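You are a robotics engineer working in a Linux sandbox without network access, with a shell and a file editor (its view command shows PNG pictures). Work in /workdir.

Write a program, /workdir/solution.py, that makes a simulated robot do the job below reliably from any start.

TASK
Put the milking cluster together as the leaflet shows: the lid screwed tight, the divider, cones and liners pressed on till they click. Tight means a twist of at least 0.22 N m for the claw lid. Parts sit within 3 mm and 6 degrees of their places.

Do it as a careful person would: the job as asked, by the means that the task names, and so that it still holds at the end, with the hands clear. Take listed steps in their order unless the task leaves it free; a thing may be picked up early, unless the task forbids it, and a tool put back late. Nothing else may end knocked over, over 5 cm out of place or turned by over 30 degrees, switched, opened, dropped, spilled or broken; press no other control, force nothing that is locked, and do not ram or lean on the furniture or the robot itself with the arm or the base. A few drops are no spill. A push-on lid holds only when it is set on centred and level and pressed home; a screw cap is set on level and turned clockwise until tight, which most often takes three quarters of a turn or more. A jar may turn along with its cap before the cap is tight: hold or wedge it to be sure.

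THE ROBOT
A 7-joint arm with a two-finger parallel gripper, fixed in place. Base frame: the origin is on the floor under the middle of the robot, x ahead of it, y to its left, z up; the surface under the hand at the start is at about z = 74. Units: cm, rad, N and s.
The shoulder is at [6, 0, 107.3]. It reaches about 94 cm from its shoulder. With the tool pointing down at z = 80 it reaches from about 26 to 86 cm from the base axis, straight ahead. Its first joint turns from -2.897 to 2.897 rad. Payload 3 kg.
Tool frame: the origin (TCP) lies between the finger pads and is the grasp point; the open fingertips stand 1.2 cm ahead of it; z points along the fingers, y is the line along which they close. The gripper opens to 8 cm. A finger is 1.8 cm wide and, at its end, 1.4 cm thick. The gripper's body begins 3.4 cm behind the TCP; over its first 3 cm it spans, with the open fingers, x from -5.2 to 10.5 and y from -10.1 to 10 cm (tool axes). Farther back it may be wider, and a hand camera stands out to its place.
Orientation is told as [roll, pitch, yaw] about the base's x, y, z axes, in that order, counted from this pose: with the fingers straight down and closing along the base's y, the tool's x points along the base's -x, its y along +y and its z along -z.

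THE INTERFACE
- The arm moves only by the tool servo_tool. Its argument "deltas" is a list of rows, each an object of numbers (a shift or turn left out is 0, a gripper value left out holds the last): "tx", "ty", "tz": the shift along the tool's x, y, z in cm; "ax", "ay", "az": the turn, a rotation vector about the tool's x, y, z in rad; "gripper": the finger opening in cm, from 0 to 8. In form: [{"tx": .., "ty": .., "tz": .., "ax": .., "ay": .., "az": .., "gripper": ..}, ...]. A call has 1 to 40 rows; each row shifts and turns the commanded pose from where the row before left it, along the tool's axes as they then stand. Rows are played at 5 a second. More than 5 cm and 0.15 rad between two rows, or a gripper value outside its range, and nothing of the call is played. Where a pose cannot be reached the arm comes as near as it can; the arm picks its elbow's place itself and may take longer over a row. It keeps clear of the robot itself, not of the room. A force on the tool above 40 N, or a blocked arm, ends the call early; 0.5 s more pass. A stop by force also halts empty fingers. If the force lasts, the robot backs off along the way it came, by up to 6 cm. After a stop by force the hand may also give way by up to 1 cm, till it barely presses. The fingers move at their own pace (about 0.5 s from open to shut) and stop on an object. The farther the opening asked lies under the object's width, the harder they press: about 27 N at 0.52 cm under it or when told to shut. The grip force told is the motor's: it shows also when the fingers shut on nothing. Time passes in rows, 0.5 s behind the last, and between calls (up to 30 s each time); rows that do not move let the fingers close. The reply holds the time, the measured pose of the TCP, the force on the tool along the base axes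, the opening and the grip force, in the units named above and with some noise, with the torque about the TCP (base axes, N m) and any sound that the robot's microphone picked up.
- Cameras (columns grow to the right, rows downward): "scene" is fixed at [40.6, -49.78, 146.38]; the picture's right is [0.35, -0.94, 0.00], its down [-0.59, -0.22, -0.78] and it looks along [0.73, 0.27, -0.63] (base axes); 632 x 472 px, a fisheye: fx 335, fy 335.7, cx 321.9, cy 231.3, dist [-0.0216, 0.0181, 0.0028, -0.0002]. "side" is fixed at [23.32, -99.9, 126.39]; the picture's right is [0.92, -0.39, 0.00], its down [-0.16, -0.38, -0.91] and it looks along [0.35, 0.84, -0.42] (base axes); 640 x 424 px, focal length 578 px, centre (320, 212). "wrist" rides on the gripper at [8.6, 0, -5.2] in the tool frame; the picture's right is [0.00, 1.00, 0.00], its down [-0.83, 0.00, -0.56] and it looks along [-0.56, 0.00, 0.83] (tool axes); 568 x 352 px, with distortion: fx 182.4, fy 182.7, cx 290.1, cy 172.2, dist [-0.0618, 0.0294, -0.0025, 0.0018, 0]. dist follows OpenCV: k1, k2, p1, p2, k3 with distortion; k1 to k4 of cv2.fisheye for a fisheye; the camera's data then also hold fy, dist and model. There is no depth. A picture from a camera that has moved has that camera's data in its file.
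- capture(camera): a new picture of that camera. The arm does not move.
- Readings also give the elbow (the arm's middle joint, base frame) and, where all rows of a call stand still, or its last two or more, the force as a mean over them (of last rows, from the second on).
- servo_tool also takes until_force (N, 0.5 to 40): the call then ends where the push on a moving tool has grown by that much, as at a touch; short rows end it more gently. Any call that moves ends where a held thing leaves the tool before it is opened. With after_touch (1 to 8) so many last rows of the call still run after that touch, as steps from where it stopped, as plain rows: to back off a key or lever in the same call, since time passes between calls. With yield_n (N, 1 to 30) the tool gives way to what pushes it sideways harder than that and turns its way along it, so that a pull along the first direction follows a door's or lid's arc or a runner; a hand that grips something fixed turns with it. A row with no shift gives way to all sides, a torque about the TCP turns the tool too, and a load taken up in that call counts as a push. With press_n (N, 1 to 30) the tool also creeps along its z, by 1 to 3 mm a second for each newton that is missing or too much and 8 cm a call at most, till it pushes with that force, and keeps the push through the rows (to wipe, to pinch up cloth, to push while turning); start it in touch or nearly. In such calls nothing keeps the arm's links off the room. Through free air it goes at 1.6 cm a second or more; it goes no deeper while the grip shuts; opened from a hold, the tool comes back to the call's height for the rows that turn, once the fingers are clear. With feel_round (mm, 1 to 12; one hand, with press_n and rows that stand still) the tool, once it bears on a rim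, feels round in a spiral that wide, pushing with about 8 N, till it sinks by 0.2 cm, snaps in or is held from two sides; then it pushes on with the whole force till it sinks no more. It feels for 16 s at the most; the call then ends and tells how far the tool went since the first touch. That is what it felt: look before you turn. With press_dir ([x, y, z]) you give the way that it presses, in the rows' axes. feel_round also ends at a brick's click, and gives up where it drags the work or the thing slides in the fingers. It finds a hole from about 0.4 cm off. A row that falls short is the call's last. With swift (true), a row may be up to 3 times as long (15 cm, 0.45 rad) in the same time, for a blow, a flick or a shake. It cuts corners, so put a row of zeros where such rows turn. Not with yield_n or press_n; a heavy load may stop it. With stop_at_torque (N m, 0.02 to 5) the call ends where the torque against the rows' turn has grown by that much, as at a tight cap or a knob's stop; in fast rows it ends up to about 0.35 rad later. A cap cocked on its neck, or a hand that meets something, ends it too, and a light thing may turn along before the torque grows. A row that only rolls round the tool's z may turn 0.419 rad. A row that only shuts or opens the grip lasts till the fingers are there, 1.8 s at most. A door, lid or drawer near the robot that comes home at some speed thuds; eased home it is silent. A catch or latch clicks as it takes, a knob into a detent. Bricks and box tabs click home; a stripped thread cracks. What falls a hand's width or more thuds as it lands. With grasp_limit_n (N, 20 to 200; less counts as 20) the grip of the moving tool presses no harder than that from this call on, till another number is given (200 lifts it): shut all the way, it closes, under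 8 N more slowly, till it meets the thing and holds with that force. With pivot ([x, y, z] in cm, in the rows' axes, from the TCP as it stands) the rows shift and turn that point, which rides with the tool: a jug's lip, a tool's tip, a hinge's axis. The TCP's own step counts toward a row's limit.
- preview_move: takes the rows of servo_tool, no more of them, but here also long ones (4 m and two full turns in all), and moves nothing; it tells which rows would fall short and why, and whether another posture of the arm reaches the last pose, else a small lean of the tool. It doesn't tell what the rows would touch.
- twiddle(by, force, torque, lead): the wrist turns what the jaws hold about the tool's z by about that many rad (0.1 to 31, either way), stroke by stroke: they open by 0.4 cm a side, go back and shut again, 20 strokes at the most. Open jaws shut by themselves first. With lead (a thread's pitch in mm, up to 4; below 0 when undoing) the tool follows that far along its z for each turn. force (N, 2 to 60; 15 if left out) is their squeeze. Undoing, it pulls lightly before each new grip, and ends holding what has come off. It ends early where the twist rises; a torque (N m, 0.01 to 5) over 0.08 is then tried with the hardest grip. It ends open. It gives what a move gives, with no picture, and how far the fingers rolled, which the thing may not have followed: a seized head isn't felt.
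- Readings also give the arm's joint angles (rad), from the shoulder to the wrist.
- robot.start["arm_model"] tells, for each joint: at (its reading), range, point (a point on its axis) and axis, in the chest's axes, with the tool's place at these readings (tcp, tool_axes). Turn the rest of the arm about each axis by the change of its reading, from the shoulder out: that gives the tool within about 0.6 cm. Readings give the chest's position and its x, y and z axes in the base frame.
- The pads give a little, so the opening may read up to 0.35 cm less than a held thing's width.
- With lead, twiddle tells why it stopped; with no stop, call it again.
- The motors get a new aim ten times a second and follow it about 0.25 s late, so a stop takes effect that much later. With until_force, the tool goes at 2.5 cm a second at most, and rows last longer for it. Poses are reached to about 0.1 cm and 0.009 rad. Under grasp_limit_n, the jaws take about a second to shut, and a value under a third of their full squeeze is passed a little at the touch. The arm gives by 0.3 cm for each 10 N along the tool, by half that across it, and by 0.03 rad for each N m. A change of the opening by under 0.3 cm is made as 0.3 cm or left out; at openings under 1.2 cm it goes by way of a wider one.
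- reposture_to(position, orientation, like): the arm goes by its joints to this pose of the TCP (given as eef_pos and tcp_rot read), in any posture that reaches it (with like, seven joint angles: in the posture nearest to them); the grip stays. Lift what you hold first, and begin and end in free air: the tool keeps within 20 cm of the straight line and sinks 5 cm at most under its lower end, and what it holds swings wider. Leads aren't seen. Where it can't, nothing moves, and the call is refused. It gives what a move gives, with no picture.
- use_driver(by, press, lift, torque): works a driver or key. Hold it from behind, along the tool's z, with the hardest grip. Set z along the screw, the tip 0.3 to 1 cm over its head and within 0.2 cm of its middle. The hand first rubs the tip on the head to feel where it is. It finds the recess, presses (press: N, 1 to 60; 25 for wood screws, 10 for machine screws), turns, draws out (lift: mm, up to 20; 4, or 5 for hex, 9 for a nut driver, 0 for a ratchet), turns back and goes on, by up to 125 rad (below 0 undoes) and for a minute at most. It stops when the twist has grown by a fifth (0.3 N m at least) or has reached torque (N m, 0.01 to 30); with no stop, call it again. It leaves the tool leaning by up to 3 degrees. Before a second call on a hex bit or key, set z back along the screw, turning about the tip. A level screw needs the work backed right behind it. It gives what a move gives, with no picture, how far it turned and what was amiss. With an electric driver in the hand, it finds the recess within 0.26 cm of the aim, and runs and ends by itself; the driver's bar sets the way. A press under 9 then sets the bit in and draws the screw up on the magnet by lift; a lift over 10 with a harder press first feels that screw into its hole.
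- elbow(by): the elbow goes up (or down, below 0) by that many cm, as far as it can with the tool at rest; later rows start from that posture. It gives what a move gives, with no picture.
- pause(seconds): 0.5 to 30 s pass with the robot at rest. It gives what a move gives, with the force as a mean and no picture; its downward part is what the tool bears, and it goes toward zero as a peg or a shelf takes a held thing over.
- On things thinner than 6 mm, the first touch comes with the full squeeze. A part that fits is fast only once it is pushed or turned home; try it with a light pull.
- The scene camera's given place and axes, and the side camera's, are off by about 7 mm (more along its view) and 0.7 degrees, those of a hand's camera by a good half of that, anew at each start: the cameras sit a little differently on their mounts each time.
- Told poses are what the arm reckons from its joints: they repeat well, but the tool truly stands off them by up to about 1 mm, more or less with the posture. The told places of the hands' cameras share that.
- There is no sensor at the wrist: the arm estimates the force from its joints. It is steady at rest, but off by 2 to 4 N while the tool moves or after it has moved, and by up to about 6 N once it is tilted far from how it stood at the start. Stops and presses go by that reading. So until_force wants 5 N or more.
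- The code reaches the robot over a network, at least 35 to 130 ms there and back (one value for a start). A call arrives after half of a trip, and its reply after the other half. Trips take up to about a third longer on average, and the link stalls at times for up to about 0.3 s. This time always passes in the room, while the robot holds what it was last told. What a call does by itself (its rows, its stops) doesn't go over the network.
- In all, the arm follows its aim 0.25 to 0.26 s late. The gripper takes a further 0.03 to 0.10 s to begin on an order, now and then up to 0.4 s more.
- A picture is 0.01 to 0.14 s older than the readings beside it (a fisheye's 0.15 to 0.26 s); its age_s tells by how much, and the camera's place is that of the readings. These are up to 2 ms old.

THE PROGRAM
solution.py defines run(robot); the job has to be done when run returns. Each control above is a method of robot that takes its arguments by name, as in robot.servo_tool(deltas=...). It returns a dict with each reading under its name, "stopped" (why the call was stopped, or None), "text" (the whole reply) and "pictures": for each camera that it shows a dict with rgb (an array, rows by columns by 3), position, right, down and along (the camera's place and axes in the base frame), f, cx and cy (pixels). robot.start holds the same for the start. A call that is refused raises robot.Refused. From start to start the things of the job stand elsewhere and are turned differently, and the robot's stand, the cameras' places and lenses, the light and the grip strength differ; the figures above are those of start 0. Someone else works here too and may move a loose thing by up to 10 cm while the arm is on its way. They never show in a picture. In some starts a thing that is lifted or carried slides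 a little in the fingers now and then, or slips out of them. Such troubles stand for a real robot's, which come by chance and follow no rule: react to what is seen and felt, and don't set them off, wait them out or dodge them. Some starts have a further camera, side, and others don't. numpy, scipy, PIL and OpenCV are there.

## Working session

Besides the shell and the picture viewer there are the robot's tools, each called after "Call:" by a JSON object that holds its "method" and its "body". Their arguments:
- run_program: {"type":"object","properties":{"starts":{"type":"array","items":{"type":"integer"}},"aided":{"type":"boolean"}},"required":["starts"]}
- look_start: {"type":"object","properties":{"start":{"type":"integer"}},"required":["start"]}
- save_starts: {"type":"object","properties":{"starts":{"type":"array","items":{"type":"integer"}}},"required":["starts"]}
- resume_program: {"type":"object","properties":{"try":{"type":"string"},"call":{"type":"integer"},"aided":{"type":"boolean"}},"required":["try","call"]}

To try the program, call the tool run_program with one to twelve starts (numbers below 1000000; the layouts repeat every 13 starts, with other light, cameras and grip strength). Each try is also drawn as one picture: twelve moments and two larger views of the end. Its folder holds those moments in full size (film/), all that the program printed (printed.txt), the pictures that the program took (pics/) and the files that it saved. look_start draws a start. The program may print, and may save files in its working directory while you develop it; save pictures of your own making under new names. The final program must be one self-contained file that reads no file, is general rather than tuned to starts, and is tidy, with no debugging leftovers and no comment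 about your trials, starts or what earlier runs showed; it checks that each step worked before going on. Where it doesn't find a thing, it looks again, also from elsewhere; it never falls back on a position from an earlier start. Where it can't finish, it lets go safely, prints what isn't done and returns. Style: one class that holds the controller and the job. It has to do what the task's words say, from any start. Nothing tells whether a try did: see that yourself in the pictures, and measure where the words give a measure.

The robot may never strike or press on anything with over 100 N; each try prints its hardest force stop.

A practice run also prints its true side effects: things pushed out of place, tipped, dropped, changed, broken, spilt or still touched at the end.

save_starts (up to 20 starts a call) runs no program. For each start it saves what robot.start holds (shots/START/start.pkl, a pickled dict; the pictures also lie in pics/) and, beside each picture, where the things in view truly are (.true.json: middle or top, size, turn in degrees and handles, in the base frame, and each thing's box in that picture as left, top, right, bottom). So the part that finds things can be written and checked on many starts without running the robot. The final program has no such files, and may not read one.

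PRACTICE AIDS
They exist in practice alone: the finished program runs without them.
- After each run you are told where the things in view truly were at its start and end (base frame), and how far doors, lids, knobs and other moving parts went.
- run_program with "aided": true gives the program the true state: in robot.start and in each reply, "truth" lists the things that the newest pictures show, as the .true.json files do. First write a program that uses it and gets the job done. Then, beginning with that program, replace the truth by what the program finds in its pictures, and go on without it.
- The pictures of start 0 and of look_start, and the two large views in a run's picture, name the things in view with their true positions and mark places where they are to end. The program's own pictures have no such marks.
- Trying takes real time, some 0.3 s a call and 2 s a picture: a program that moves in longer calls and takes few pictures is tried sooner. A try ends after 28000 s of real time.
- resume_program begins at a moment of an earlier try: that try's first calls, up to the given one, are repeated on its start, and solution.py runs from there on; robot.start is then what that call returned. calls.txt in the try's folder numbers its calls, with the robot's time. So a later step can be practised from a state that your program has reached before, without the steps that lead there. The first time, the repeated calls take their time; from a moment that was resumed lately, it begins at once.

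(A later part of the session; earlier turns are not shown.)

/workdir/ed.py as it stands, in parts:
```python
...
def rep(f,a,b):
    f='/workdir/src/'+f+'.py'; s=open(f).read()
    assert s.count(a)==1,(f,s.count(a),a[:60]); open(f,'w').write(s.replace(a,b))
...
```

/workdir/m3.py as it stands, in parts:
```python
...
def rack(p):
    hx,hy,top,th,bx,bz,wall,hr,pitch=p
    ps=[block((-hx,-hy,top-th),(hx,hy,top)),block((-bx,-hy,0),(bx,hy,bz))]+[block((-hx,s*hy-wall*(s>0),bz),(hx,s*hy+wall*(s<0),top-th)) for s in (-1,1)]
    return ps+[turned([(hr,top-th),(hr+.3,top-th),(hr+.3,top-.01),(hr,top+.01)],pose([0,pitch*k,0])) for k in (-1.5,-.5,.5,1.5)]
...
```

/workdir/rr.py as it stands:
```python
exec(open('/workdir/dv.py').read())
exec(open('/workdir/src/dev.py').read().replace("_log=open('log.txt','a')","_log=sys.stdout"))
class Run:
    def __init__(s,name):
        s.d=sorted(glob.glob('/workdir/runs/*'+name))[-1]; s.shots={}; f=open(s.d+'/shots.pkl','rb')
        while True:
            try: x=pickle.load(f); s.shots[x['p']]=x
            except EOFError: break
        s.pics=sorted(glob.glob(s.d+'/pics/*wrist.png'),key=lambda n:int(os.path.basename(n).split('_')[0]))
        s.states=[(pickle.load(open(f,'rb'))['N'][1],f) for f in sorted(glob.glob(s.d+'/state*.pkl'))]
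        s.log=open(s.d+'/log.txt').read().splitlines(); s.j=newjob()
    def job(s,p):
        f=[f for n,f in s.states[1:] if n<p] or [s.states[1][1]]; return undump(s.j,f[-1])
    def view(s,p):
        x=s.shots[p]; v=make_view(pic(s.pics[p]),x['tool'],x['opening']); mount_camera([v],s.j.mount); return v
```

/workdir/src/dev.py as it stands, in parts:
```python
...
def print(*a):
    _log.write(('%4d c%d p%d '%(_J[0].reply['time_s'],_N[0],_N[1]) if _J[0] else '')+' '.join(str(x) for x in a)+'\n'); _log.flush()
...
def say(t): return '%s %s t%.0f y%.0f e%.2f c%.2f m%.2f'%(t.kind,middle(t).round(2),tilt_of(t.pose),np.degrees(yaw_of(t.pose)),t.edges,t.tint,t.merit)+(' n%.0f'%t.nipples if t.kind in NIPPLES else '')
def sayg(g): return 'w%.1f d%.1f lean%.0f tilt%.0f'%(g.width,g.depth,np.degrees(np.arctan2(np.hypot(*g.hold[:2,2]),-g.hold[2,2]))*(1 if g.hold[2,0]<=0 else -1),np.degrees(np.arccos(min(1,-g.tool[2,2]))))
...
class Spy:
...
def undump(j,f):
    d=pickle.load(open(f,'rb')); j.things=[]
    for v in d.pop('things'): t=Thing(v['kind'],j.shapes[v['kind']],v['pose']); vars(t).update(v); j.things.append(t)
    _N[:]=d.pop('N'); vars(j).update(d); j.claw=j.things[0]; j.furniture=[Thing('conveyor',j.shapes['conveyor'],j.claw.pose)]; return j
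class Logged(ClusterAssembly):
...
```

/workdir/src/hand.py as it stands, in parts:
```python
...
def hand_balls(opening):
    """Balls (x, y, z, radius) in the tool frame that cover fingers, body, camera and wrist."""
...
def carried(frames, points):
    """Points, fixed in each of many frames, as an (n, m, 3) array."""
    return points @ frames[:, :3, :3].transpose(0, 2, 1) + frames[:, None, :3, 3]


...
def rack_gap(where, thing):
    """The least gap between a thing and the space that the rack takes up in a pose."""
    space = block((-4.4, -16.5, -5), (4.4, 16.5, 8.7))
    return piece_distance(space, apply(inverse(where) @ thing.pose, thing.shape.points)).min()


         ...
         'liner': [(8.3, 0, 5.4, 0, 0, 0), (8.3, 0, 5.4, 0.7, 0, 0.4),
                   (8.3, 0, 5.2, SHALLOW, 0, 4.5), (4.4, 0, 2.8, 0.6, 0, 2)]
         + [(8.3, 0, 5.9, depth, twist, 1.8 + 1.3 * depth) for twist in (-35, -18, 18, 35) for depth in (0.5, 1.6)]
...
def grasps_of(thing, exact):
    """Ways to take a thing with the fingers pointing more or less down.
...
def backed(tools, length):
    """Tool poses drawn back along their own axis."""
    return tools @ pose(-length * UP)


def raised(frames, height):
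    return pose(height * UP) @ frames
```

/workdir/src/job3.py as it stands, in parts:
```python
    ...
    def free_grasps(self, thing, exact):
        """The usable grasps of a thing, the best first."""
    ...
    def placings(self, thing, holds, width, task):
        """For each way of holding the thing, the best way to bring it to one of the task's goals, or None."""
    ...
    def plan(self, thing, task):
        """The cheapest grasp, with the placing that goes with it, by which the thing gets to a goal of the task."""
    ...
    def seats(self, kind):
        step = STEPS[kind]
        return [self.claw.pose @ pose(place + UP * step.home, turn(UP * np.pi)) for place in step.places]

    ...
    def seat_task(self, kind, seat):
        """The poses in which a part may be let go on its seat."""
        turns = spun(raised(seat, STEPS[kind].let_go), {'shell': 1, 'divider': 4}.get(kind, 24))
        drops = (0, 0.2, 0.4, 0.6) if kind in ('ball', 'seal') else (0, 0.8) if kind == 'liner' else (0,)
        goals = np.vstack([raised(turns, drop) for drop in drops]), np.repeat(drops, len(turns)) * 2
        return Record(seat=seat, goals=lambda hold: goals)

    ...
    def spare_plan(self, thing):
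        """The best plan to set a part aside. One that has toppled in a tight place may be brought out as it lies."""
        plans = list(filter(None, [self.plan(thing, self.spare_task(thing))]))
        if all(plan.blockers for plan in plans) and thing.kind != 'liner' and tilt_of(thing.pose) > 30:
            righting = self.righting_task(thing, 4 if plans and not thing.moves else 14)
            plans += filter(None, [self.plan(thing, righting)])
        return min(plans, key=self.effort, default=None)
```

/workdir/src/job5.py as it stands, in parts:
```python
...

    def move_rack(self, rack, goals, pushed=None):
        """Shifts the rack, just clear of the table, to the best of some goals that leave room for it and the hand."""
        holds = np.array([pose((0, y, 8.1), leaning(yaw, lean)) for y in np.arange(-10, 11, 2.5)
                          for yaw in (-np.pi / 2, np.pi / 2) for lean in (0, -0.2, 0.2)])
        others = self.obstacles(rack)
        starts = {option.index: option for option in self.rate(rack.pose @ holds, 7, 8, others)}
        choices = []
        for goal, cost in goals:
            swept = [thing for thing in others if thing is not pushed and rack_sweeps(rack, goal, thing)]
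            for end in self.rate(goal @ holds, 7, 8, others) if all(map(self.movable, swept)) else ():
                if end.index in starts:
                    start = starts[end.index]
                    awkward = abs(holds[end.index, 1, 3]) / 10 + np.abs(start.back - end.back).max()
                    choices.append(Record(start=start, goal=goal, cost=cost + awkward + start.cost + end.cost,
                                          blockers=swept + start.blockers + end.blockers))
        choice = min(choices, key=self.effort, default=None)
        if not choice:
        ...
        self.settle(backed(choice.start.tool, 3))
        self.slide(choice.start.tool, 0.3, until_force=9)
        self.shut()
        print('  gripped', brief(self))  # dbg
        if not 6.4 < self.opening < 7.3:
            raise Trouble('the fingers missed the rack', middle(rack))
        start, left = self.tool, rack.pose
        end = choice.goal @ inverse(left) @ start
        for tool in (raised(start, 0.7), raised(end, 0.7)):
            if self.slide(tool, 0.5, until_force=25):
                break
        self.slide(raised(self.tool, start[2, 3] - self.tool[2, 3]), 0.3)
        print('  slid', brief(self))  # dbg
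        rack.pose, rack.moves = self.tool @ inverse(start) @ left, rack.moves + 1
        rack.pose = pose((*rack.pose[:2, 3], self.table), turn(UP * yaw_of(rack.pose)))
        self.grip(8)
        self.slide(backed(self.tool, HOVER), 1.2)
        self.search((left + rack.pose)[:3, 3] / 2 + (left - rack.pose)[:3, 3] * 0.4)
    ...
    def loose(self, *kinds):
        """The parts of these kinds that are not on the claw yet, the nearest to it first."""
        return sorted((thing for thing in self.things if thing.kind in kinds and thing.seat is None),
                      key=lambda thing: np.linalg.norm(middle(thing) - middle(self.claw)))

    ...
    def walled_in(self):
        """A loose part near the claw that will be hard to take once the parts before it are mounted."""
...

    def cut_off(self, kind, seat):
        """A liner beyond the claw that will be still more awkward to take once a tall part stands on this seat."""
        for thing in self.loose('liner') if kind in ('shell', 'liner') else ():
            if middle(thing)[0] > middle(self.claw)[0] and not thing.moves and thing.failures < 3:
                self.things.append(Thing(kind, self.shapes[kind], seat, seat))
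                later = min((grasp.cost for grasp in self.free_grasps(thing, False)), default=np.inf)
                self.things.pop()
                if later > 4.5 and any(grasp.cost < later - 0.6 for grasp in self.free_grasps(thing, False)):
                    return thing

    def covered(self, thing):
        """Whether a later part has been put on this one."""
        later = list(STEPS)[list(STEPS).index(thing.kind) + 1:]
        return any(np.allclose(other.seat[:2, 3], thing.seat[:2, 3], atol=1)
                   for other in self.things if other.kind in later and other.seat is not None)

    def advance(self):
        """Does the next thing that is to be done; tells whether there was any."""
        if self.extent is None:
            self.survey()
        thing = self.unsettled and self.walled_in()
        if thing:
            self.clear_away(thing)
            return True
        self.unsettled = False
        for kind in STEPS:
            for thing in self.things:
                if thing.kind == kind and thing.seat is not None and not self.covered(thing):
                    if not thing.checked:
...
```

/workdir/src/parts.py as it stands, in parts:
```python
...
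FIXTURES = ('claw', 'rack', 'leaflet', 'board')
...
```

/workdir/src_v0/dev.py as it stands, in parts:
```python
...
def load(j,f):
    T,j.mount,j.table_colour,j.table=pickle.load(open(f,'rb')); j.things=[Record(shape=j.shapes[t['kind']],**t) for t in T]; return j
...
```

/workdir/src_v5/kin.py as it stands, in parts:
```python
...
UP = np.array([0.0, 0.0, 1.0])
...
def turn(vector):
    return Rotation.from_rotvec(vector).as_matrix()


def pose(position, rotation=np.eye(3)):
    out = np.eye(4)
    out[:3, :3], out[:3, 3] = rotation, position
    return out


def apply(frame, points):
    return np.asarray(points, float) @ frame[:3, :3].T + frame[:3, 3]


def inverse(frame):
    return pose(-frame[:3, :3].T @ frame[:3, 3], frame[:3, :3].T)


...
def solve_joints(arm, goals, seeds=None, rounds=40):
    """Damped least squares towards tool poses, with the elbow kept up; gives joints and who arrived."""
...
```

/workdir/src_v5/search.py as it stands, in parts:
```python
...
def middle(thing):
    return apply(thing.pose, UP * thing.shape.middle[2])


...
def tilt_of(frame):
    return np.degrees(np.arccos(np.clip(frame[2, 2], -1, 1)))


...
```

```bash
cd /workdir && awk '$1>=2019 && $1<=3260' runs/042_start123/log.txt | grep -v "shut \|push \|hold \|lifted\|gripped\|on seat\|pressed\|stroke\|lowered" | cut -c1-185 | head -60
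```

```text
2019 c1364 p178 DROP liner u 0.66 [ 71.49   2.49 108.39]
2020 c1365 p178 TROUBLE the liner slipped out [71.49  2.48 74.  ] p [71.49, 2.48, 108.39] F [0.5, -3.4, 0.3] g 7.94/0.0   
2036 c1378 p181   found liner [64.94 13.98 79.3 ] t180 y1 e0.83 c0.98 m1.19
2059 c1387 p183   confirm liner [64.94 14.   79.3 ] t180 y180 e0.80 c0.98 m0.96  [(180, 0.95), (77, 0.53), (0, 0.63), (180, 0.96)]
2078 c1401 p186   inspect shell [60.55 13.38 86.43] t0 y179 e0.78 c0.78 m1.17 n30 [-0.01  0.    0.03] 
2092 c1413 p189   inspect shell [73.37 13.45 86.35] t1 y167 e0.85 c0.85 m1.13 n37 [ 0.    0.06 -0.05] 
2134 c1445 p192   inspect shell [73.35 13.47 86.41] t0 y-175 e0.87 c0.87 m1.13 n32 [-0.01  0.08  0.01] 
2175 c1476 p195   inspect shell [73.4  13.44 86.38] t0 y177 e0.84 c0.84 m1.13 n36 [ 0.04  0.05 -0.02] 
2188 c1488 p198   inspect shell [73.4   0.6  86.39] t0 y180 e0.88 c0.88 m1.10 n29 [ 0.01  0.01 -0.01] 
2208 c1504 p201   inspect shell [73.4   0.59 86.43] t0 y180 e0.84 c0.84 m1.10 n52 [ 0.02 -0.    0.03] 
2224 c1517 p204   inspect shell [60.57  0.53 86.44] t0 y178 e0.87 c0.87 m0.73 n27 [-0.02 -0.04  0.04] 
2244 c1533 p207   inspect shell [60.61  0.52 86.43] t0 y179 e0.85 c0.85 m0.73 n44 [ 0.02 -0.05  0.03] 
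2244 c1533 p207 plan liner [ 72.16 -24.49  76.13] t77 y146 e0.81 c0.97 m1.23 seat cost 1.6 w5.4 d0.7 lean24 tilt54 []
2263 c1541 p208   track liner [ 72.17 -24.58  76.13] t77 y145 e0.73 c0.98 m1.23 shift 0.09 turn -0.7 
2269 c1547 p209   track liner [ 72.15 -24.58  76.13] t77 y145 e0.59 c0.96 m1.23 shift 0.02 turn 0.2 
2302 c1574 p210   SLID
2317 c1584 p211   inspect liner [73.54 13.38 90.19] t0 y-30 e0.76 c0.99 m1.23 [ 0.18 -0.01  0.04] 
2342 c1603 p212   inspect liner [73.41 13.41 90.11] t1 y-30 e0.81 c0.99 m1.23 [ 0.04  0.01 -0.04] 
2342 c1603 p212 plan liner [49.66 42.13 76.13] t77 y-143 e0.89 c0.99 m1.27 seat cost 1.5 w5.4 d0.0 lean64 tilt16 []
2356 c1611 p213   track liner [49.67 42.05 76.13] t77 y-143 e0.94 c0.96 m1.27 shift 0.08 turn 0.1 
2363 c1617 p214   track liner [49.67 42.01 76.13] t77 y-143 e0.87 c0.99 m1.27 shift 0.04 turn -0.0 
2394 c1643 p215   SLID
2409 c1653 p216   inspect liner [73.37  0.82 90.44] t2 y90 e0.85 c0.96 m1.27 [-0.02  0.22  0.29] 
2432 c1670 p217   inspect liner [73.12  0.6  90.22] t5 y90 e0.87 c0.89 m1.27 [-0.26  0.    0.07] 
2432 c1670 p217 plan liner [ 86.   -36.45  76.13] t77 y-106 e0.88 c0.91 m1.22 seat cost 4.3 w5.4 d0.7 lean88 tilt32 ['rack']
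2432 c1670 p217 clear rack [ 78.02 -22.51  77.98] t0 y0 e0.69 c0.69 m0.86
2432 c1670 p217 rack [ 78.02 -22.51  74.  ] [ 63.02 -22.51  74.  ]
2465 c1681 p217   slid p [63.13, -22.5, 82.12] F [0.5, -3.3, -12.7] g 7.0/38.7  
2486 c1697 p220 plan liner [ 86.17 -36.55  76.12] t77 y-105 e0.90 c0.97 m1.22 spare cost 6.7 w2.7 d3.1 lean-88 tilt32 []
2499 c1702 p221   track liner [ 86.24 -36.49  76.12] t77 y-105 e0.92 c0.99 m1.22 shift 0.09 turn -0.0 
2506 c1708 p222   track liner [ 86.29 -36.47  76.12] t77 y-105 e0.92 c0.99 m1.22 shift 0.06 turn 0.3 
2552 c1743 p225   set down liner [58.31 31.42 76.13] t77 y29 e0.90 c0.99 m1.22 
2552 c1743 p225 plan liner [58.31 31.42 76.13] t77 y29 e0.90 c0.99 m1.22 seat cost 1.5 w5.4 d0.7 lean48 tilt34 []
2559 c1748 p226   track liner [58.12 31.31 76.13] t77 y54 e0.11 c0.00 m1.22 shift 0.22 turn 24.6 
2559 c1748 p226 TROUBLE the liner is not where it was [58.31 31.42 76.13] p [50.5, 29.79, 84.12] F [2.6, -1.2, 1.1] g 7.46/0.1   
2577 c1763 p229   forget liner [58.24 31.64 76.13] t77 y32 e0.05 c0.00 m1.22
2577 c1763 p229   found liner [52.03 26.39 76.13] t77 y-36 e0.94 c0.98 m1.37
2597 c1773 p231   confirm liner [52.04 26.43 76.13] t77 y-36 e0.84 c0.99 m0.99  [(77, 0.99), (77, 0.99), (0, 0.3), (180, 0.4)]
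2616 c1787 p234   inspect shell [60.52 13.4  86.4 ] t1 y178 e0.82 c0.82 m1.17 n29 [-0.04  0.03  0.  ] 
2636 c1803 p237   inspect shell [60.55 13.38 86.41] t0 y179 e0.84 c0.84 m1.17 n39 [-0.01  0.01  0.01] 
2655 c1817 p240   inspect shell [60.6   0.57 86.46] t0 y178 e0.72 c0.72 m0.73 n18 [ 0.02 -0.01  0.06] 
2676 c1833 p243   inspect shell [60.61  0.56 86.44] t0 y178 e0.75 c0.75 m0.73 n39 [ 0.03 -0.02  0.04] 
2676 c1833 p243 plan liner [52.04 26.43 76.13] t77 y-36 e0.84 c0.99 m0.99 seat cost 1.4 w5.4 d0.0 lean64 tilt15 []
2689 c1842 p244   track liner [52.1  26.4  76.13] t77 y-36 e0.95 c0.95 m0.99 shift 0.06 turn -0.1 
2695 c1848 p245   track liner [52.14 26.39 76.13] t77 y-36 e0.91 c0.99 m0.99 shift 0.04 turn -0.2 
2728 c1873 p246   SLID
2742 c1883 p247   inspect liner [60.67 13.52 90.34] t0 y45 e0.93 c0.98 m0.99 [0.1  0.14 0.19] 
2770 c1903 p248   inspect liner [60.28 13.33 90.16] t5 y45 e0.85 c0.99 m0.99 [-0.29 -0.05  0.01] 
2770 c1903 p248 TROUBLE no liner can be taken [64.95 13.95 79.3 ] p [60.5, 13.36, 104.87] F [-0.3, -3.2, 0.2] g 2.42/0.0   
2809 c1931 p253   confirm liner [64.97 13.95 79.3 ] t180 y-156 e0.83 c0.99 m0.98  [(180, 0.97), (77, 0.57), (0, 0.62), (180, 0.98)]
2821 c1942 p256   inspect shell [60.54  0.52 86.42] t1 y178 e0.80 c0.80 m0.73 n30 [-0.05 -0.06  0.02] 
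2821 c1942 p256 TROUBLE no liner can be taken [64.97 13.95 79.3 ] p [56.78, -2.11, 94.03] F [1.0, -1.7, -1.2] g 7.98/0.1   
2842 c1958 p259   found liner [83.82  2.57 78.85] t0 y-33 e0.64 c0.89 m0.93
2873 c1971 p261   confirm liner [83.91  2.95 78.85] t0 y0 e0.11 c0.08 m0.20  [(11, 0.0), (77, 0.19), (0, 0.2), (180, 0.17)]
2873 c1971 p261   found liner [80.73  7.43 78.85] t0 y-13 e0.50 c0.78 m0.80
2899 c1980 p263   confirm liner [76.38  6.28 78.85] t0 y-1 e0.18 c0.13 m0.26  [(0, 0.16), (77, 0.22), (0, 0.26), (180, 0.13)]
2899 c1980 p263   found liner [67.59  3.09 76.57] t77 y162 e0.27 c0.83 m0.71
2924 c1988 p265   confirm liner [67.88  3.57 77.73] t77 y155 e0.36 c0.72 m0.58  [(77, 0.58), (77, 0.57), (0, 0.45), (180, 0.54)]
3008 c2057 p282   found liner [106.71  49.42  76.13] t77 y88 e0.27 c0.92 m0.70
3008 c2057 p282   confirm liner [106.71  49.42  76.13] t77 y88 e0.27 c0.92 m0.00  []
```

```bash
cd /workdir && cat pv.py; python pv.py 042_start123 226 247 248 249 2>&1 | tail -2
```

```text
import sys,glob,cv2,numpy as np,os
r=sorted(glob.glob('/workdir/runs/*'+sys.argv[1]+'*'))[-1]; f=sorted(glob.glob(r+'/pics/*wrist.png'),key=lambda s:int(os.path.basename(s).split('_')[0]))
crop=os.environ.get('CROP'); ims=[]
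for i in map(int,sys.argv[2:]):
    im=cv2.imread(f[i])
    if crop: im=cv2.resize(im[60:290,175:405],None,fx=float(crop),fy=float(crop),interpolation=cv2.INTER_CUBIC)
    cv2.putText(im,str(i),(4,18),0,.6,(0,0,255),2); ims.append(im)
c=int(os.environ.get('COLS',3)); h,w=ims[0].shape[:2]; M=np.zeros((h*((len(ims)+c-1)//c),w*c,3),np.uint8)
for i,im in enumerate(ims): M[i//c*h:i//c*h+h,i%c*w:i%c*w+w]=im
cv2.imwrite('/workdir/v/a.png',M)
```

```bash
cd /workdir && COLS=2 python pv.py 042_start123 182 183 252 253
```

```text
(no output)
```

View /workdir/v/a.png

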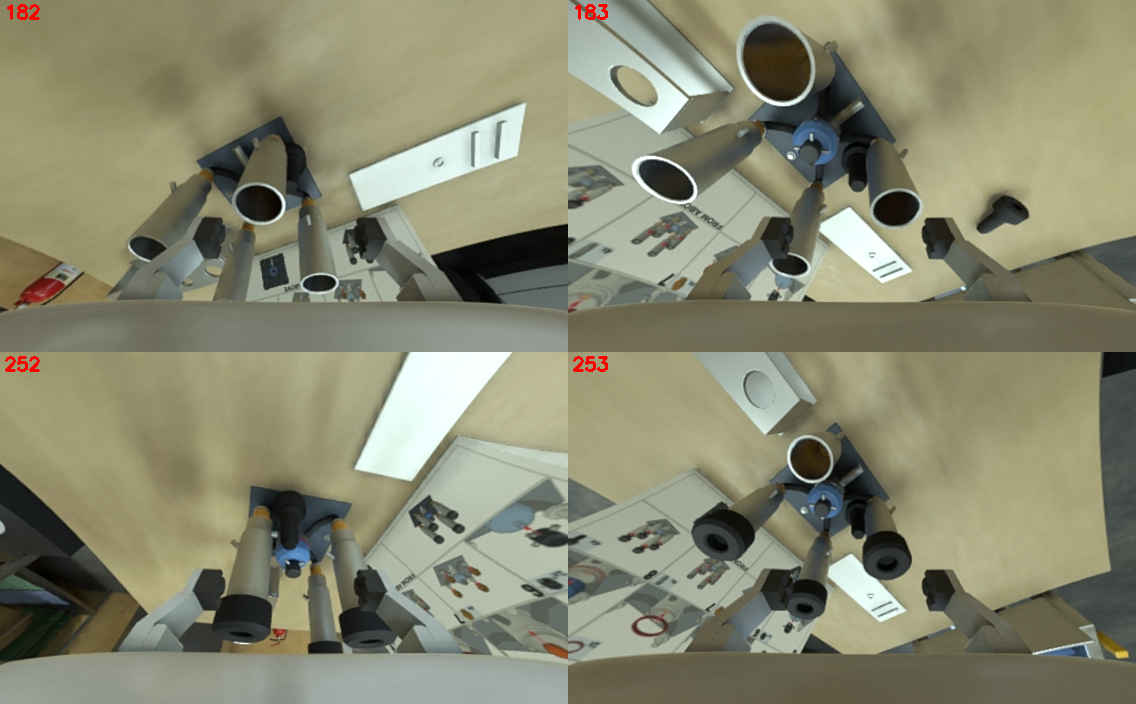

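```bash
cd /workdir && cat > t1.py <<'P'
exec(open('rr.py').read())
import time
R=Run('042_start118')
for p in (125,169,174,197):
    j=R.job(p); j.waiting=[]; j.dismissed=[]
    d=[t for t in j.things if t.kind=='divider'][0]; rack=[t for t in j.things if t.kind=='rack'][0]
    print(say(d),apply(inverse(rack.pose),middle(d)),rack_gap(rack.pose,d))
    G=grasps_of(d,False); out=[]
    for w in {g.width for g in G}:
        gs=[g for g in G if g.width==w]; T=np.array([g.tool for g in gs])
        for sp in (2,1):
            b=hand_balls(w+sp); ok=np.ones(len(T),bool); room=np.full(len(T),9.)
            for a in (0,1.5,4,8):
                room=np.minimum(room,np.minimum(*j.room(carried(backed(T,a),b[:,:3]),b[:,3],[rack])))
                ok&=j.room(carried(backed(T,a),b[:,:3]),b[:,3],[d])[0]>.05
            for k in np.flatnonzero(ok&(room>0)): out.append((round(room[k],2),sayg(gs[k]),sp,T[k][:3,2].round(2),solve_joints(j.arm,T[k][None])[1][0]))
    print(len(out)); [print('  ',o) for o in sorted(out,key=lambda o:-o[0])[:4]]
P
python t1.py 2>&1 | cut -c1-200 | tail -30
```

```text
divider [ 77.3  -31.54  75.55] t180 y-148 e0.78 c0.88 m1.10 n60 [-1.41  5.46  1.55] -4.396238116465126
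3
   (np.float64(0.12), 'w2.6 d0.4 lean128 tilt52', 2, array([ 0.79,  0.06, -0.62]), np.True_)
   (np.float64(0.12), 'w2.6 d0.4 lean128 tilt52', 2, array([ 0.78, -0.07, -0.62]), np.False_)
   (np.float64(0.12), 'w2.6 d0.4 lean128 tilt52', 1, array([ 0.79,  0.06, -0.62]), np.True_)
divider [ 65.68 -28.7   75.55] t180 y159 e0.80 c0.94 m1.14 n70 [-1.41  5.52  1.55] -4.398477925777735
3
   (np.float64(0.12), 'w2.6 d0.4 lean128 tilt52', 2, array([ 0.77,  0.16, -0.62]), np.True_)
   (np.float64(0.12), 'w2.6 d0.4 lean128 tilt52', 2, array([ 0.79,  0.03, -0.62]), np.True_)
   (np.float64(0.12), 'w2.6 d0.4 lean128 tilt52', 1, array([ 0.77,  0.16, -0.62]), np.True_)
divider [ 76.9  -28.36  75.55] t180 y168 e0.78 c0.85 m1.08 n59 [-1.42  5.5   1.55] -4.396899356684593
3
   (np.float64(0.12), 'w2.6 d0.4 lean128 tilt52', 2, array([ 0.78,  0.07, -0.62]), np.True_)
   (np.float64(0.12), 'w2.6 d0.4 lean128 tilt52', 1, array([ 0.78,  0.07, -0.62]), np.True_)
   (np.float64(0.03), 'w2.6 d0.4 lean128 tilt52', 2, array([ 0.79, -0.06, -0.62]), np.False_)
divider [ 68.35 -28.55  75.55] t180 y-7 e0.72 c0.87 m1.05 n55 [-1.37  5.55  1.55] -4.390158134552742
3
   (np.float64(0.12), 'w2.6 d0.4 lean128 tilt52', 2, array([ 0.79,  0.06, -0.62]), np.True_)
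   (np.float64(0.12), 'w2.6 d0.4 lean128 tilt52', 1, array([ 0.79,  0.06, -0.62]), np.True_)
   (np.float64(0.06), 'w2.6 d0.4 lean128 tilt52', 2, array([ 0.78, -0.08, -0.62]), np.False_)
```

```bash
cd /workdir && python - <<'P'
from ed import *
rep('job5','''    def cut_off(self, kind, seat):''','''    def shell_in_the_way(self):
        """A mounted shell, as yet without its liner, that keeps the hand from a fallen part."""
        shells = [shell for shell in self.things
                  if shell.kind == 'shell' and shell.seat is not None and shell.moves < 3 and not self.covered(shell)]
        for thing in self.loose('shell', 'liner'):
            apart = [np.linalg.norm((middle(shell) - middle(thing))[:2]) for shell in shells]
            if min(apart, default=np.inf) < 14 and not self.free_grasps(thing, False):
                self.waiting.append(thing)
                return shells[np.argmin(apart)]

    def cut_off(self, kind, seat):''')
rep('job5',"thing = self.unsettled and self.walled_in()","thing = self.unsettled and (self.shell_in_the_way() or self.walled_in())")
rep('job5',"""        for tool in (raised(start, 0.7), raised(end, 0.7)):
            if self.slide""","""        way = [raised(start, 0.7), raised(end, 0.7)]
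        if freed and end[0, 3] > start[0, 3] and rack_gap(left, freed) < -3:  # what rides on its floor is tipped out
            way.insert(1, pose(start[:3, 3] + 2 * UP, turn((0, -0.85, 0)) @ start[:3, :3]))
        for tool in way:
            if self.slide""")
rep('job5',"def move_rack(self, rack, goals, pushed=None):","def move_rack(self, rack, goals, freed=None):")
rep('job5',"if thing is not pushed and","if thing is not freed and")
P
./build.sh src/dev.py; cat > t1.py <<'P'
exec(open('rr.py').read())
import time
R=Run('042_start123')
j=R.job(186); j.waiting=[]; j.dismissed=[]
print([say(t)[:32] for t in j.things if t.kind=='liner'])
j=R.job(208); j.waiting=[]; j.dismissed=[]
for _ in range(4):
    t0=time.time(); s=j.shell_in_the_way(); print(s and say(s),time.time()-t0)
    if not s: break
    p=j.spare_plan(s); print(sayg(p.grasp),p.cost,p.blockers); pl=j.placings(s,[p.grasp.hold],p.grasp.width,p.task)[0]; s.pose=pl.goal; s.seat=None; s.moves+=1; print(pl.goal[:3,3])
w=j.walled_in(); print(w and say(w))
p=j.spare_plan(w); print(sayg(p.grasp),p.cost,p.blockers,p.grasp.tool[:3,3])
P
python t1.py 2>&1 | cut -c1-200 | tail -30; ls runs/042_start118/state* | sed -n 10,22p | xargs -n1 basename | xargs; ls runs/042_start123/state* | xargs -n1 basename | xargs
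```

```text
['liner [49.66 42.13 76.13] t77 y-', 'liner [ 72.16 -24.49  76.13] t77', 'liner [ 86.   -36.45  76.13] t77', 'liner [64.94 14.   79.3 ] t180 y']
shell [60.56 13.37 86.4 ] t0 y179 e0.78 c0.78 m1.17 n30 1.2208836078643799
w4.3 d0.0 lean0 tilt0 0.1605968493827174 []
[58.24 31.17 74.15]
None 1.2366690635681152
liner [64.94 14.   79.3 ] t180 y180 e0.80 c0.98 m0.96
Traceback (most recent call last):
  File "/workdir/t1.py", line 12, in <module>
    p=j.spare_plan(w); print(sayg(p.grasp),p.cost,p.blockers,p.grasp.tool[:3,3])
                                  ^^^^^^^
AttributeError: 'NoneType' object has no attribute 'grasp'
state0576.pkl state0702.pkl state0759.pkl state0932.pkl state0971.pkl state1070.pkl state1108.pkl state1131.pkl state1279.pkl state1384.pkl state1407.pkl state1565.pkl state1670.pkl
state0000.pkl state0130.pkl state0174.pkl state0226.pkl state0259.pkl state0319.pkl state0353.pkl state0387.pkl state0418.pkl state0475.pkl state0509.pkl state0548.pkl state0575.pkl state0622.pkl state0669.pkl state0722.pkl state0776.pkl state0829.pkl state0907.pkl state0938.pkl state0999.pkl state1061.pkl state1091.pkl state1225.pkl state1259.pkl state1338.pkl state1387.pkl state1445.pkl state1476.pkl state1584.pkl state1603.pkl state1653.pkl state1670.pkl state1697.pkl state1743.pkl state1773.pkl state1883.pkl state1903.pkl state1931.pkl state2138.pkl state2179.pkl state2233.pkl state2457.pkl state2498.pkl state2552.pkl state2751.pkl state2792.pkl
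```

```bash
cd /workdir && cat >> t1.py <<'P'
P
sed -i '$d' t1.py; cat >> t1.py <<'P'
G=j.free_grasps(w,False); print(len(G))
for g in G[:6]: print(sayg(g),round(g.cost,2),[b.kind for b in g.blockers],g.tool[:3,3])
# free-standing head-down liner
import copy
w.pose=pose((55,35,0))@pose(w.pose[:3,3]*(0,0,1)-UP*.45,w.pose[:3,:3]); j.things=[t for t in j.things if t.kind in FIXTURES or t is w]
G=j.free_grasps(w,False); print(len(G))
p=j.spare_plan(w); print(p and (sayg(p.grasp),p.cost))
p=j.plan(w,j.seat_task('liner',j.seats('liner')[2])); print(p and (sayg(p.grasp),p.cost))
P
python t1.py 2>&1 | cut -c1-200 | tail -12
```

```text
['liner [49.66 42.13 76.13] t77 y-', 'liner [ 72.16 -24.49  76.13] t77', 'liner [ 86.   -36.45  76.13] t77', 'liner [64.94 14.   79.3 ] t180 y']
shell [60.56 13.37 86.4 ] t0 y179 e0.78 c0.78 m1.17 n30 1.2183635234832764
w4.3 d0.0 lean0 tilt0 0.1605968493827174 []
[58.24 31.17 74.15]
None 1.2005202770233154
liner [64.94 14.   79.3 ] t180 y180 e0.80 c0.98 m0.96
2
w5.2 d1.9 lean128 tilt52 6.93 ['shell'] [65.23 15.47 77.02]
w5.2 d1.9 lean128 tilt52 7.63 ['shell'] [65.23 15.47 77.02]
642
('w2.8 d0.6 lean-136 tilt44', np.float64(5.883242515028632))
None
```

```bash
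cd /workdir && python - <<'P'
from ed import *
rep('job5',"< 14 and not self.free_grasps(thing, False):","< 14 and not self.spare_plan(thing):")
rep('job3',"and thing.kind != 'liner' and tilt_of(thing.pose) > 30:","and tilt_of(thing.pose) > (120 if thing.kind == 'liner' else 30):")
rep('hand',"(4.4, 0, 2.8, 0.6, 0, 2)]","(4.4, 0, 2.8, 0.6, 0, 2), (1.6, 0, 2.6, 0.3, 0, 6)]")
P
./build.sh src/dev.py; python t1.py 2>&1 | cut -c1-200 | tail -14; cat > src/resume.py <<'P'
def run(robot):
    st=pickle.load(open('/workdir/shots/3/start.pkl','rb')); robot.start['arm_model']=st['arm_model']
    if 'chest position' not in robot.start: robot.start['chest position']=st['chest position']
    j=Logged(Spy(robot)); _J[0]=j; undump(j,STATE); j.unsettled=True; _N[:]=[0,0]
    try: j.run()
    except Exception: print(traceback.format_exc())
P
sed -n '931,934p' runs/042_start118/calls.txt;  sed -n '1386,1389p' runs/042_start123/calls.txt
```

```text
w4.3 d0.0 lean0 tilt0 0.1605968493827174 []
[58.24 31.17 74.15]
None 9.603539228439331
liner [64.94 14.   79.3 ] t180 y180 e0.80 c0.98 m0.96
156
w2.6 d0.3 lean-168 tilt12 6.22 [] [64.89 13.96 82.84]
w2.6 d0.3 lean-160 tilt20 6.24 [] [64.85 14.04 82.83]
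w2.6 d0.3 lean-160 tilt20 6.26 [] [64.85 14.06 82.83]
w2.6 d0.3 lean-160 tilt20 6.35 [] [64.86 14.07 82.83]
w2.6 d0.3 lean-168 tilt12 6.42 [] [64.89 13.97 82.84]
w2.6 d0.3 lean-168 tilt12 6.43 [] [64.89 14.04 82.84]
1446
('w2.8 d0.6 lean-136 tilt44', np.float64(5.883242515028632))
None
931 1554.0 s pause
932 1554.1 s capture
933 1579.1 s servo_tool
934 1580.3 s reposture_to
1386 2059.4 s pause
1387 2059.5 s capture
1388 2064.0 s pause
1389 2064.1 s capture
```

```bash
cd /workdir && sed -i "s#undump(j,STATE)#undump(j,'/workdir/runs/042_start118/state0932.pkl' if robot.start['time_s']<1800 else '/workdir/runs/042_start123/state1387.pkl')#" src/resume.py && cat >> src/resume.py <<'P'
_adv=Logged.advance
def advance(s):
    if _N[0]>420: return False
    return _adv(s)
Logged.advance=advance
P
./build.sh src/dev.py src/resume.py
```

```text
(no output)
```

Call:
{"method": "resume_program", "body": {"try": "042_start118", "call": 932, "aided": true}}

```text
start 118: the program ran to its end; ended at 2518 s after 589 calls; force stops 0; side effects: none; picture: runs/043_start118/film.png
truly, at the start (base frame, cm): valve ball middle [59.7, 5.9, 75.0], turned -165.0 degrees; claw seal middle [78.0, 30.0, 75.8], turned -90.0 degrees; teat cup shell middle [78.3, -3.0, 79.9], turned 69.0 degrees; teat cup shell middle [46.6, -18.8, 79.9], turned -139.0 degrees; teat cup shell middle [67.5, -27.8, 79.9], turned -62.0 degrees; teat cup shell middle [57.6, -41.8, 79.9], turned 157.0 degrees; claw lid middle [92.0, 21.4, 76.0], turned -101.0 degrees; air divider middle [67.7, -14.0, 75.6], turned -45.0 degrees; amber sight cone middle [47.8, 22.2, 76.1], turned -16.0 degrees; teat cup liner middle [53.4, -3.9, 76.1], turned 93.0 degrees; amber sight cone middle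 [64.9, 20.9, 76.1], turned 88.0 degrees; teat cup liner middle [54.4, -17.3, 76.3], turned 75.0 degrees; amber sight cone middle [67.8, 12.5, 76.1], turned 119.0 degrees; teat cup liner middle [78.3, -14.3, 76.1], turned 114.0 degrees; amber sight cone middle [57.1, 22.7, 76.1], turned -120.0 degrees; teat cup liner middle [71.7, -55.4, 76.1], turned -165.0 degrees
truly, at the end (base frame, cm): valve ball middle [67.0, -8.0, 77.2], turned -160.0 degrees; claw seal middle [67.0, -8.1, 78.7], turned -166.0 degrees; teat cup shell middle [72.5, 4.9, 77.0], turned -62.0 degrees; teat cup shell middle [46.6, -18.8, 79.9], turned -139.0 degrees; teat cup shell middle [43.4, 14.3, 75.8], turned -93.0 degrees; teat cup shell middle [56.0, -44.1, 79.9], turned 146.0 degrees; claw lid middle [67.0, -8.0, 80.9], turned 22.0 degrees; air divider middle [56.3, -31.3, 75.1], turned 29.0 degrees; amber sight cone middle [48.0, 22.7, 76.1], turned -14.0 degrees; teat cup liner middle [53.4, -3.9, 76.1], turned 93.0 degrees; amber sight cone middle [64.9, 21.0, 76.1], turned 87.0 degrees; teat cup liner middle [54.4, -17.3, 76.3], turned 75.0 degrees; amber sight cone middle [68.0, 19.5, 75.7], turned -55.0 degrees; teat cup liner middle [47.1, -55.1, 76.1], turned -90.0 degrees; amber sight cone middle [54.6, 25.5, 76.1], turned -173.0 degrees; teat cup liner middle [57.7, 14.6, 76.1], turned 33.0 degrees
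```

Call:
{"method": "resume_program", "body": {"try": "042_start123", "call": 1387, "aided": true}}

```text
start 123: the program ran to its end; ended at 2819 s after 547 calls; force stops 0; side effects: none; picture: runs/044_start123/film.png
truly, at the start (base frame, cm): valve ball middle [81.2, 34.8, 75.8], turned 118.0 degrees; claw seal middle [78.0, 45.0, 75.8], turned -90.0 degrees; teat cup shell middle [60.4, -3.8, 79.9], turned -111.0 degrees; teat cup shell middle [65.1, -38.3, 79.9], turned -50.0 degrees; teat cup shell middle [45.0, 0.4, 79.9], turned -37.0 degrees; teat cup shell middle [52.6, -37.3, 79.9], turned -94.0 degrees; claw lid middle [63.5, 50.9, 76.0], turned 142.0 degrees; air divider middle [74.2, 28.9, 75.9], turned 65.0 degrees; amber sight cone middle [77.6, 16.5, 76.1], turned -155.0 degrees; teat cup liner middle [61.8, 9.3, 79.3], turned -6.0 degrees; amber sight cone middle [56.9, 19.1, 76.1], turned 173.0 degrees; teat cup liner middle [77.0, -1.3, 76.1], turned -53.0 degrees; amber sight cone middle [65.1, 21.3, 76.1], turned 37.0 degrees; teat cup liner middle [72.1, -24.7, 76.3], turned -32.0 degrees; amber sight cone middle [55.9, 27.4, 76.1], turned -162.0 degrees; teat cup liner middle [86.0, -36.5, 76.1], turned 74.0 degrees
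truly, at the end (base frame, cm): valve ball middle [67.1, 7.0, 77.2], turned 118.0 degrees; claw seal middle [67.0, 7.0, 78.7], turned -70.0 degrees; teat cup shell middle [72.8, 13.4, 86.4], turned -87.0 degrees; teat cup shell middle [72.8, 0.6, 86.4], turned -88.0 degrees; teat cup shell middle [60.1, 0.5, 86.4], turned -90.0 degrees; teat cup shell middle [60.8, 12.8, 86.4], turned 21.0 degrees; claw lid middle [67.0, 7.0, 80.9], turned -87.0 degrees; air divider middle [67.0, 7.0, 83.0], turned 91.0 degrees; amber sight cone middle [73.4, 13.4, 80.2], turned -150.0 degrees; teat cup liner middle [55.2, -30.9, 76.1], turned 11.0 degrees; amber sight cone middle [60.6, 13.4, 80.2], turned 168.0 degrees; teat cup liner middle [49.7, 42.1, 76.1], turned 119.0 degrees; amber sight cone middle [73.4, 0.6, 80.2], turned 47.0 degrees; teat cup liner middle [72.2, -24.5, 76.3], turned -6.0 degrees; amber sight cone middle [60.6, 0.6, 80.2], turned 147.0 degrees; teat cup liner middle [86.0, -36.5, 76.1], turned 74.0 degrees
```

```bash
cd /workdir; for r in 043_start118 044_start123; do echo == $r; grep -v "shut \|push \|hold \|lifted\|on seat\|pressed\|stroke\|lowered\|track" runs/$r/log.txt | cut -c1-150 | head -42; done
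```

```text
== 043_start118
1554 c0 p0 clear divider [ 65.68 -28.7   75.55] t180 y159 e0.80 c0.94 m1.14 n70
1554 c0 p0 plan divider [ 65.68 -28.7   75.55] t180 y159 e0.80 c0.94 m1.14 n70 spare cost 22.4 w2.6 d0.7 lean152 tilt28 ['rack']
1554 c0 p0 clear rack [ 67.72 -34.02  77.98] t0 y7 e0.72 c0.72 m0.83
1554 c0 p0 rack [ 67.72 -34.02  74.  ] [ 78.62 -34.02  74.  ]
1592 c11 p0   gripped p [68.0, -36.55, 82.03] F [-4.7, 2.4, 2.0] g 6.99/39.0  
1598 c14 p0   slid p [68.05, -36.57, 83.88] F [-8.9, 5.6, 30.7] g 0.0/30.2  
1622 c32 p3   forget divider [ 64.68 -29.38  75.37] t156 y157 e0.22 c0.04 m1.14 n70
1622 c32 p3   found divider [ 62.27 -29.29  74.92] t8 y8 e0.64 c0.80 m0.87 n16
1654 c41 p5   confirm divider [ 62.19 -29.18  75.09] t109 y7 e0.84 c0.92 m1.00 n36 | true-est [ 0.01 -0.02  0.41] tilt 109 yaw -80 [(36, 0.08), (6, 0.
1654 c41 p5 clear divider [ 62.19 -29.18  75.09] t109 y7 e0.84 c0.92 m1.00 n36
1654 c41 p5 plan divider [ 62.19 -29.18  75.09] t109 y7 e0.84 c0.92 m1.00 n36 spare cost 10.0 w2.6 d0.7 lean80 tilt29 ['rack', 'shell']
1654 c41 p5 clear rack [ 71.64 -33.59  77.98] t0 y8 e0.50 c0.50 m0.83
1654 c41 p5 rack [ 71.64 -33.59  74.  ] [ 78.62 -34.02  74.  ]
1683 c50 p5   gripped p [71.54, -33.57, 82.14] F [-5.0, 0.5, -0.7] g 6.99/39.0  
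1690 c53 p5   slid p [78.55, -34.13, 82.14] F [0.1, 0.4, -15.7] g 6.99/39.4  
1711 c69 p8 clear divider [ 62.01 -29.23  75.59] t109 y13 e0.76 c0.68 m1.00 n36
1711 c69 p8 plan divider [ 62.01 -29.23  75.59] t109 y13 e0.76 c0.68 m1.00 n36 spare cost 9.1 w2.6 d0.7 lean72 tilt38 ['shell']
1711 c69 p8 clear shell [ 55.65 -30.51  79.9 ] t0 y-28 e0.78 c0.78 m1.16 n9
1711 c69 p8 plan shell [ 55.65 -30.51  79.9 ] t0 y-28 e0.78 c0.78 m1.16 n9 spare cost 0.2 w4.3 d0.0 lean0 tilt0 []
1753 c89 p10   gripped p [55.56, -30.48, 84.32] F [0.3, -0.1, -3.3] g 4.23/38.4  
1773 c105 p13   set down shell [ 47.47 -34.49  79.9 ] t0 y-33 e0.75 c0.75 m1.16 n8 | true-est [ 0.17 -0.01 -0.  ] tilt 0 yaw 60
1773 c105 p13 plan divider [ 62.01 -29.23  75.59] t109 y13 e0.76 c0.68 m1.00 n36 spare cost 14.8 w2.6 d0.7 lean72 tilt38 []
1815 c127 p15   gripped p [62.87, -28.77, 75.9] F [1.4, 0.6, 4.7] g 2.48/37.9  
1826 c134 p16   SLID
1845 c148 p18   set down divider [ 57.24 -28.87  75.57] t25 y-108 e0.42 c0.59 m1.00 n28 
1870 c170 p23   confirm divider [ 57.2  -28.71  75.1 ] t180 y166 e0.87 c0.85 m1.13 n63  [(0, 0.77), (0, 0.76), (180, 1.13), (109, 0.26), (56, 0.25)]
1870 c170 p23 plan divider [ 57.2  -28.71  75.1 ] t180 y166 e0.87 c0.85 m1.13 n63 spare cost 29.4 w2.6 d0.4 lean-168 tilt12 []
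1909 c189 p25   gripped p [57.02, -28.69, 75.55] F [0.2, -0.6, -3.0] g 2.6/39.5  
1931 c205 p28   set down divider [ 58.82 -30.99  75.63] t105 y-62 e0.19 c0.39 m1.13 n-10 
1957 c227 p33   confirm divider [ 58.11 -31.95  75.1 ] t180 y-166 e0.75 c0.81 m1.05 n76  [(83, 0.51), (0, 0.97), (180, 1.05), (108, 0.24), (46, 0.34)]
1957 c227 p33 plan divider [ 58.11 -31.95  75.1 ] t180 y-166 e0.75 c0.81 m1.05 n76 spare cost 32.1 w2.6 d0.4 lean-168 tilt12 ['shell']
1957 c227 p33 clear shell [ 47.54 -34.46  79.9 ] t0 y-33 e0.75 c0.75 m1.16 n8
1957 c227 p33 plan shell [ 47.54 -34.46  79.9 ] t0 y-33 e0.75 c0.75 m1.16 n8 spare cost 0.1 w4.3 d0.0 lean0 tilt0 []
1996 c246 p35   gripped p [47.53, -34.51, 84.3] F [0.1, 1.5, -2.0] g 4.28/38.7  
2005 c253 p35   HEARD thud
2006 c253 p35 TROUBLE the shell slipped out [60.46  5.11 74.  ] p [60.46, 5.11, 98.29] F [0.1, 3.4, -2.2] g 0.0/30.0 the held thing left the tool; the
2025 c268 p38   found shell [72.69  4.73 76.49] t99 y73 e0.58 c0.58 m0.82 n9
2054 c277 p40   confirm shell [72.62  4.74 76.54] t83 y-172 e0.75 c0.75 m0.82 n22  [(90, 0.34), (0, 0.29), (83, 0.82), (180, 0.22)]
2054 c277 p40 plan divider [ 58.11 -31.95  75.1 ] t180 y-166 e0.75 c0.81 m1.05 n76 spare cost 32.2 w2.6 d0.4 lean-168 tilt12 []
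2098 c301 p42   gripped p [58.05, -32.1, 75.48] F [1.8, 1.0, -2.2] g 2.6/39.0  
2123 c319 p45   set down divider [ 64.35 -33.83  75.79] t109 y36 e0.30 c0.39 m1.05 n4 
2148 c341 p50   confirm divider [ 64.8  -34.42  75.1 ] t180 y53 e0.78 c0.74 m1.03 n72  [(84, 0.32), (0, 0.67), (180, 1.03), (109, 0.26), (56, 0.36)]
== 044_start123
2059 c0 p0 clear shell [60.56 13.37 86.4 ] t0 y-179 e0.78 c0.78 m1.17 n35
2059 c0 p0 plan shell [60.56 13.37 86.4 ] t0 y-179 e0.78 c0.78 m1.17 n35 spare cost 0.1 w4.3 d0.0 lean0 tilt0 []
2089 c20 p2   gripped p [60.58, 13.34, 90.87] F [1.0, -3.0, 0.0] g 4.23/38.8  
2108 c35 p5   set down shell [58.29 31.15 79.9 ] t0 y102 e0.85 c0.85 m1.17 n3 
2108 c35 p5 clear liner [64.94 14.   79.3 ] t180 y180 e0.80 c0.98 m0.96
2108 c35 p5 plan liner [64.94 14.   79.3 ] t180 y180 e0.80 c0.98 m0.96 spare cost 23.5 w2.6 d0.3 lean-152 tilt28 []
2153 c54 p7   gripped p [64.99, 14.03, 82.84] F [0.2, -0.5, -0.3] g 1.78/28.4  
2187 c81 p10   set down liner [ 55.24 -30.87  76.13] t77 y120 e0.95 c0.97 m0.96 | true-est [-0.04 -0.03 -0.03] tilt 77 yaw 11
2201 c92 p13   inspect shell [73.38 13.46 86.42] t0 y167 e0.89 c0.89 m1.13 n21 [0.01 0.07 0.02] | true-est [-0.04 -0.08 -0.02] tilt 0 yaw -100
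2220 c108 p16   inspect shell [73.38 13.45 86.43] t0 y168 e0.89 c0.89 m1.13 n39 [0.01 0.06 0.03] | true-est [-0.04 -0.07 -0.03] tilt 0 yaw -100
2263 c141 p19   inspect shell [73.36 13.43 86.43] t0 y179 e0.89 c0.89 m1.13 n27 [-0.01  0.04  0.03] | true-est [-0.01 -0.04 -0.03] tilt 0 yaw -87
2283 c157 p22   inspect shell [73.38 13.45 86.43] t0 y-180 e0.87 c0.87 m1.13 n49 [0.02 0.06 0.03] | true-est [-0.03 -0.05 -0.03] tilt 0 yaw -87
2299 c170 p25   inspect shell [73.35  0.59 86.44] t0 y-179 e0.73 c0.73 m1.10 n15 [-0.03 -0.    0.04] | true-est [-0.    0.02 -0.04] tilt 0 yaw -88
2319 c186 p28   inspect shell [73.39  0.59 86.41] t0 y-179 e0.78 c0.78 m1.10 n39 [ 0.   -0.    0.01] | true-est [-0.04  0.02 -0.01] tilt 0 yaw -88
2335 c199 p31   inspect shell [60.56  0.52 86.42] t0 y178 e0.86 c0.86 m0.73 n26 [-0.02 -0.05  0.02] | true-est [ 0.09 -0.05 -0.02] tilt 0 yaw -90
2355 c215 p34   inspect shell [60.61  0.51 86.41] t0 y179 e0.86 c0.86 m0.73 n45 [ 0.03 -0.06  0.01] | true-est [ 0.04 -0.02 -0.01] tilt 0 yaw -90
2355 c215 p34 plan shell [58.29 31.15 79.9 ] t0 y102 e0.85 c0.85 m1.17 n3 seat cost 0.3 w4.3 d0.0 lean0 tilt0 []
2392 c239 p36   gripped p [58.32, 31.12, 84.31] F [1.8, -2.5, 0.4] g 4.27/38.8  
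2396 c242 p36   HEARD thud
2397 c242 p36 TROUBLE the shell slipped out [60.4  21.97 74.  ] p [60.4, 21.97, 95.84] F [2.0, -4.1, 2.5] g 0.0/30.2 the held thing left the tool; the
2413 c256 p39   found shell [54.41 33.62 76.07] t95 y124 e0.58 c0.58 m0.82 n15
2438 c266 p41   confirm shell [54.39 33.52 76.14] t90 y-172 e0.55 c0.55 m0.65 n8 | true-est [ 0.11 -0.04 -0.22] tilt 90 yaw -159 [(90, 0.48), (0, 0.27
2453 c277 p44   inspect shell [73.39 13.47 86.36] t1 y-180 e0.86 c0.86 m1.13 n33 [ 0.02  0.08 -0.04] | true-est [-0.04 -0.07  0.02] tilt 0 yaw -87
2467 c290 p47   inspect shell [73.4   0.61 86.44] t0 y-180 e0.74 c0.74 m1.10 n29 [0.02 0.02 0.04] | true-est [-0.05 -0.01 -0.04] tilt 0 yaw -88
2487 c306 p50   inspect shell [73.41  0.6  86.45] t0 y-179 e0.78 c0.78 m1.10 n52 [0.02 0.   0.05] | true-est [-0.05  0.01 -0.05] tilt 0 yaw -88
2506 c320 p53   inspect shell [60.59  0.55 86.45] t0 y179 e0.77 c0.77 m0.73 n22 [ 0.   -0.03  0.04] | true-est [ 0.06 -0.06 -0.05] tilt 0 yaw -90
2527 c336 p56   inspect shell [60.61  0.54 86.44] t0 y179 e0.83 c0.83 m0.73 n45 [ 0.02 -0.03  0.04] | true-est [ 0.04 -0.05 -0.04] tilt 0 yaw -90
2527 c336 p56 plan shell [54.39 33.52 76.14] t90 y-172 e0.55 c0.55 m0.65 n8 spare cost 5.3 w4.3 d0.6 lean72 tilt25 []
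2563 c359 p58   gripped p [52.59, 38.13, 76.48] F [1.0, -3.4, 5.4] g 4.23/38.5  
2591 c380 p61   set down shell [58.08 30.91 79.9 ] t0 y12 e0.82 c0.82 m0.65 n4 | true-est [-0.62  0.47 -0.  ] tilt 0 yaw -174
2591 c380 p61 plan shell [58.08 30.91 79.9 ] t0 y12 e0.82 c0.82 m0.65 n4 seat cost 0.3 w4.3 d0.0 lean-8 tilt8 []
2610 c391 p63 TROUBLE the shell has moved [58.08 30.84 79.9 ] p [57.72, 31.21, 87.79] F [2.0, -3.0, 0.7] g 6.23/0.1   
2642 c417 p69   inspect shell [73.31 13.48 86.4 ] t0 y-180 e0.72 c0.72 m1.13 n49 [-0.06  0.09 -0.  ] | true-est [ 0.05 -0.08  0.  ] tilt 0 yaw -87
2655 c430 p72   inspect shell [73.41  0.61 86.43] t0 y177 e0.73 c0.73 m1.10 n27 [0.02 0.02 0.03] | true-est [-0.06 -0.04 -0.03] tilt 0 yaw -88
2676 c446 p75   inspect shell [73.41  0.6  86.43] t0 y-180 e0.77 c0.77 m1.10 n49 [0.02 0.   0.03] | true-est [-0.06  0.   -0.03] tilt 0 yaw -88
2695 c460 p78   inspect shell [60.58  0.54 86.44] t0 y178 e0.78 c0.78 m0.73 n23 [-0.   -0.03  0.04] | true-est [ 0.07 -0.06 -0.05] tilt 0 yaw -90
2715 c476 p81   inspect shell [60.6   0.54 86.44] t0 y179 e0.82 c0.82 m0.73 n46 [ 0.01 -0.03  0.04] | true-est [ 0.05 -0.05 -0.04] tilt 0 yaw -90
2715 c476 p81 plan shell [58.06 30.9  79.9 ] t0 y-13 e0.89 c0.89 m0.65 n4 seat cost 0.4 w4.3 d0.0 lean0 tilt0 []
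2745 c493 p83   gripped p [58.11, 30.89, 84.28] F [0.1, -3.0, 0.8] g 4.23/39.1  
2794 c530 p87   inspect shell [60.58 13.31 86.44] t0 y-71 e0.82 c0.82 m0.65 n18 [ 0.02 -0.06  0.04] | true-est [ 0.03  0.01 -0.04] tilt 0 yaw 21
2814 c546 p90   inspect shell [60.6  13.32 86.4 ] t0 y-70 e0.87 c0.87 m0.65 n30 [ 0.04 -0.05 -0.  ] | true-est [ 0.01 -0.    0.  ] tilt 0 yaw 21
2819 c547 p90 Not done: 1 shell, 4 liner not properly in place.
```

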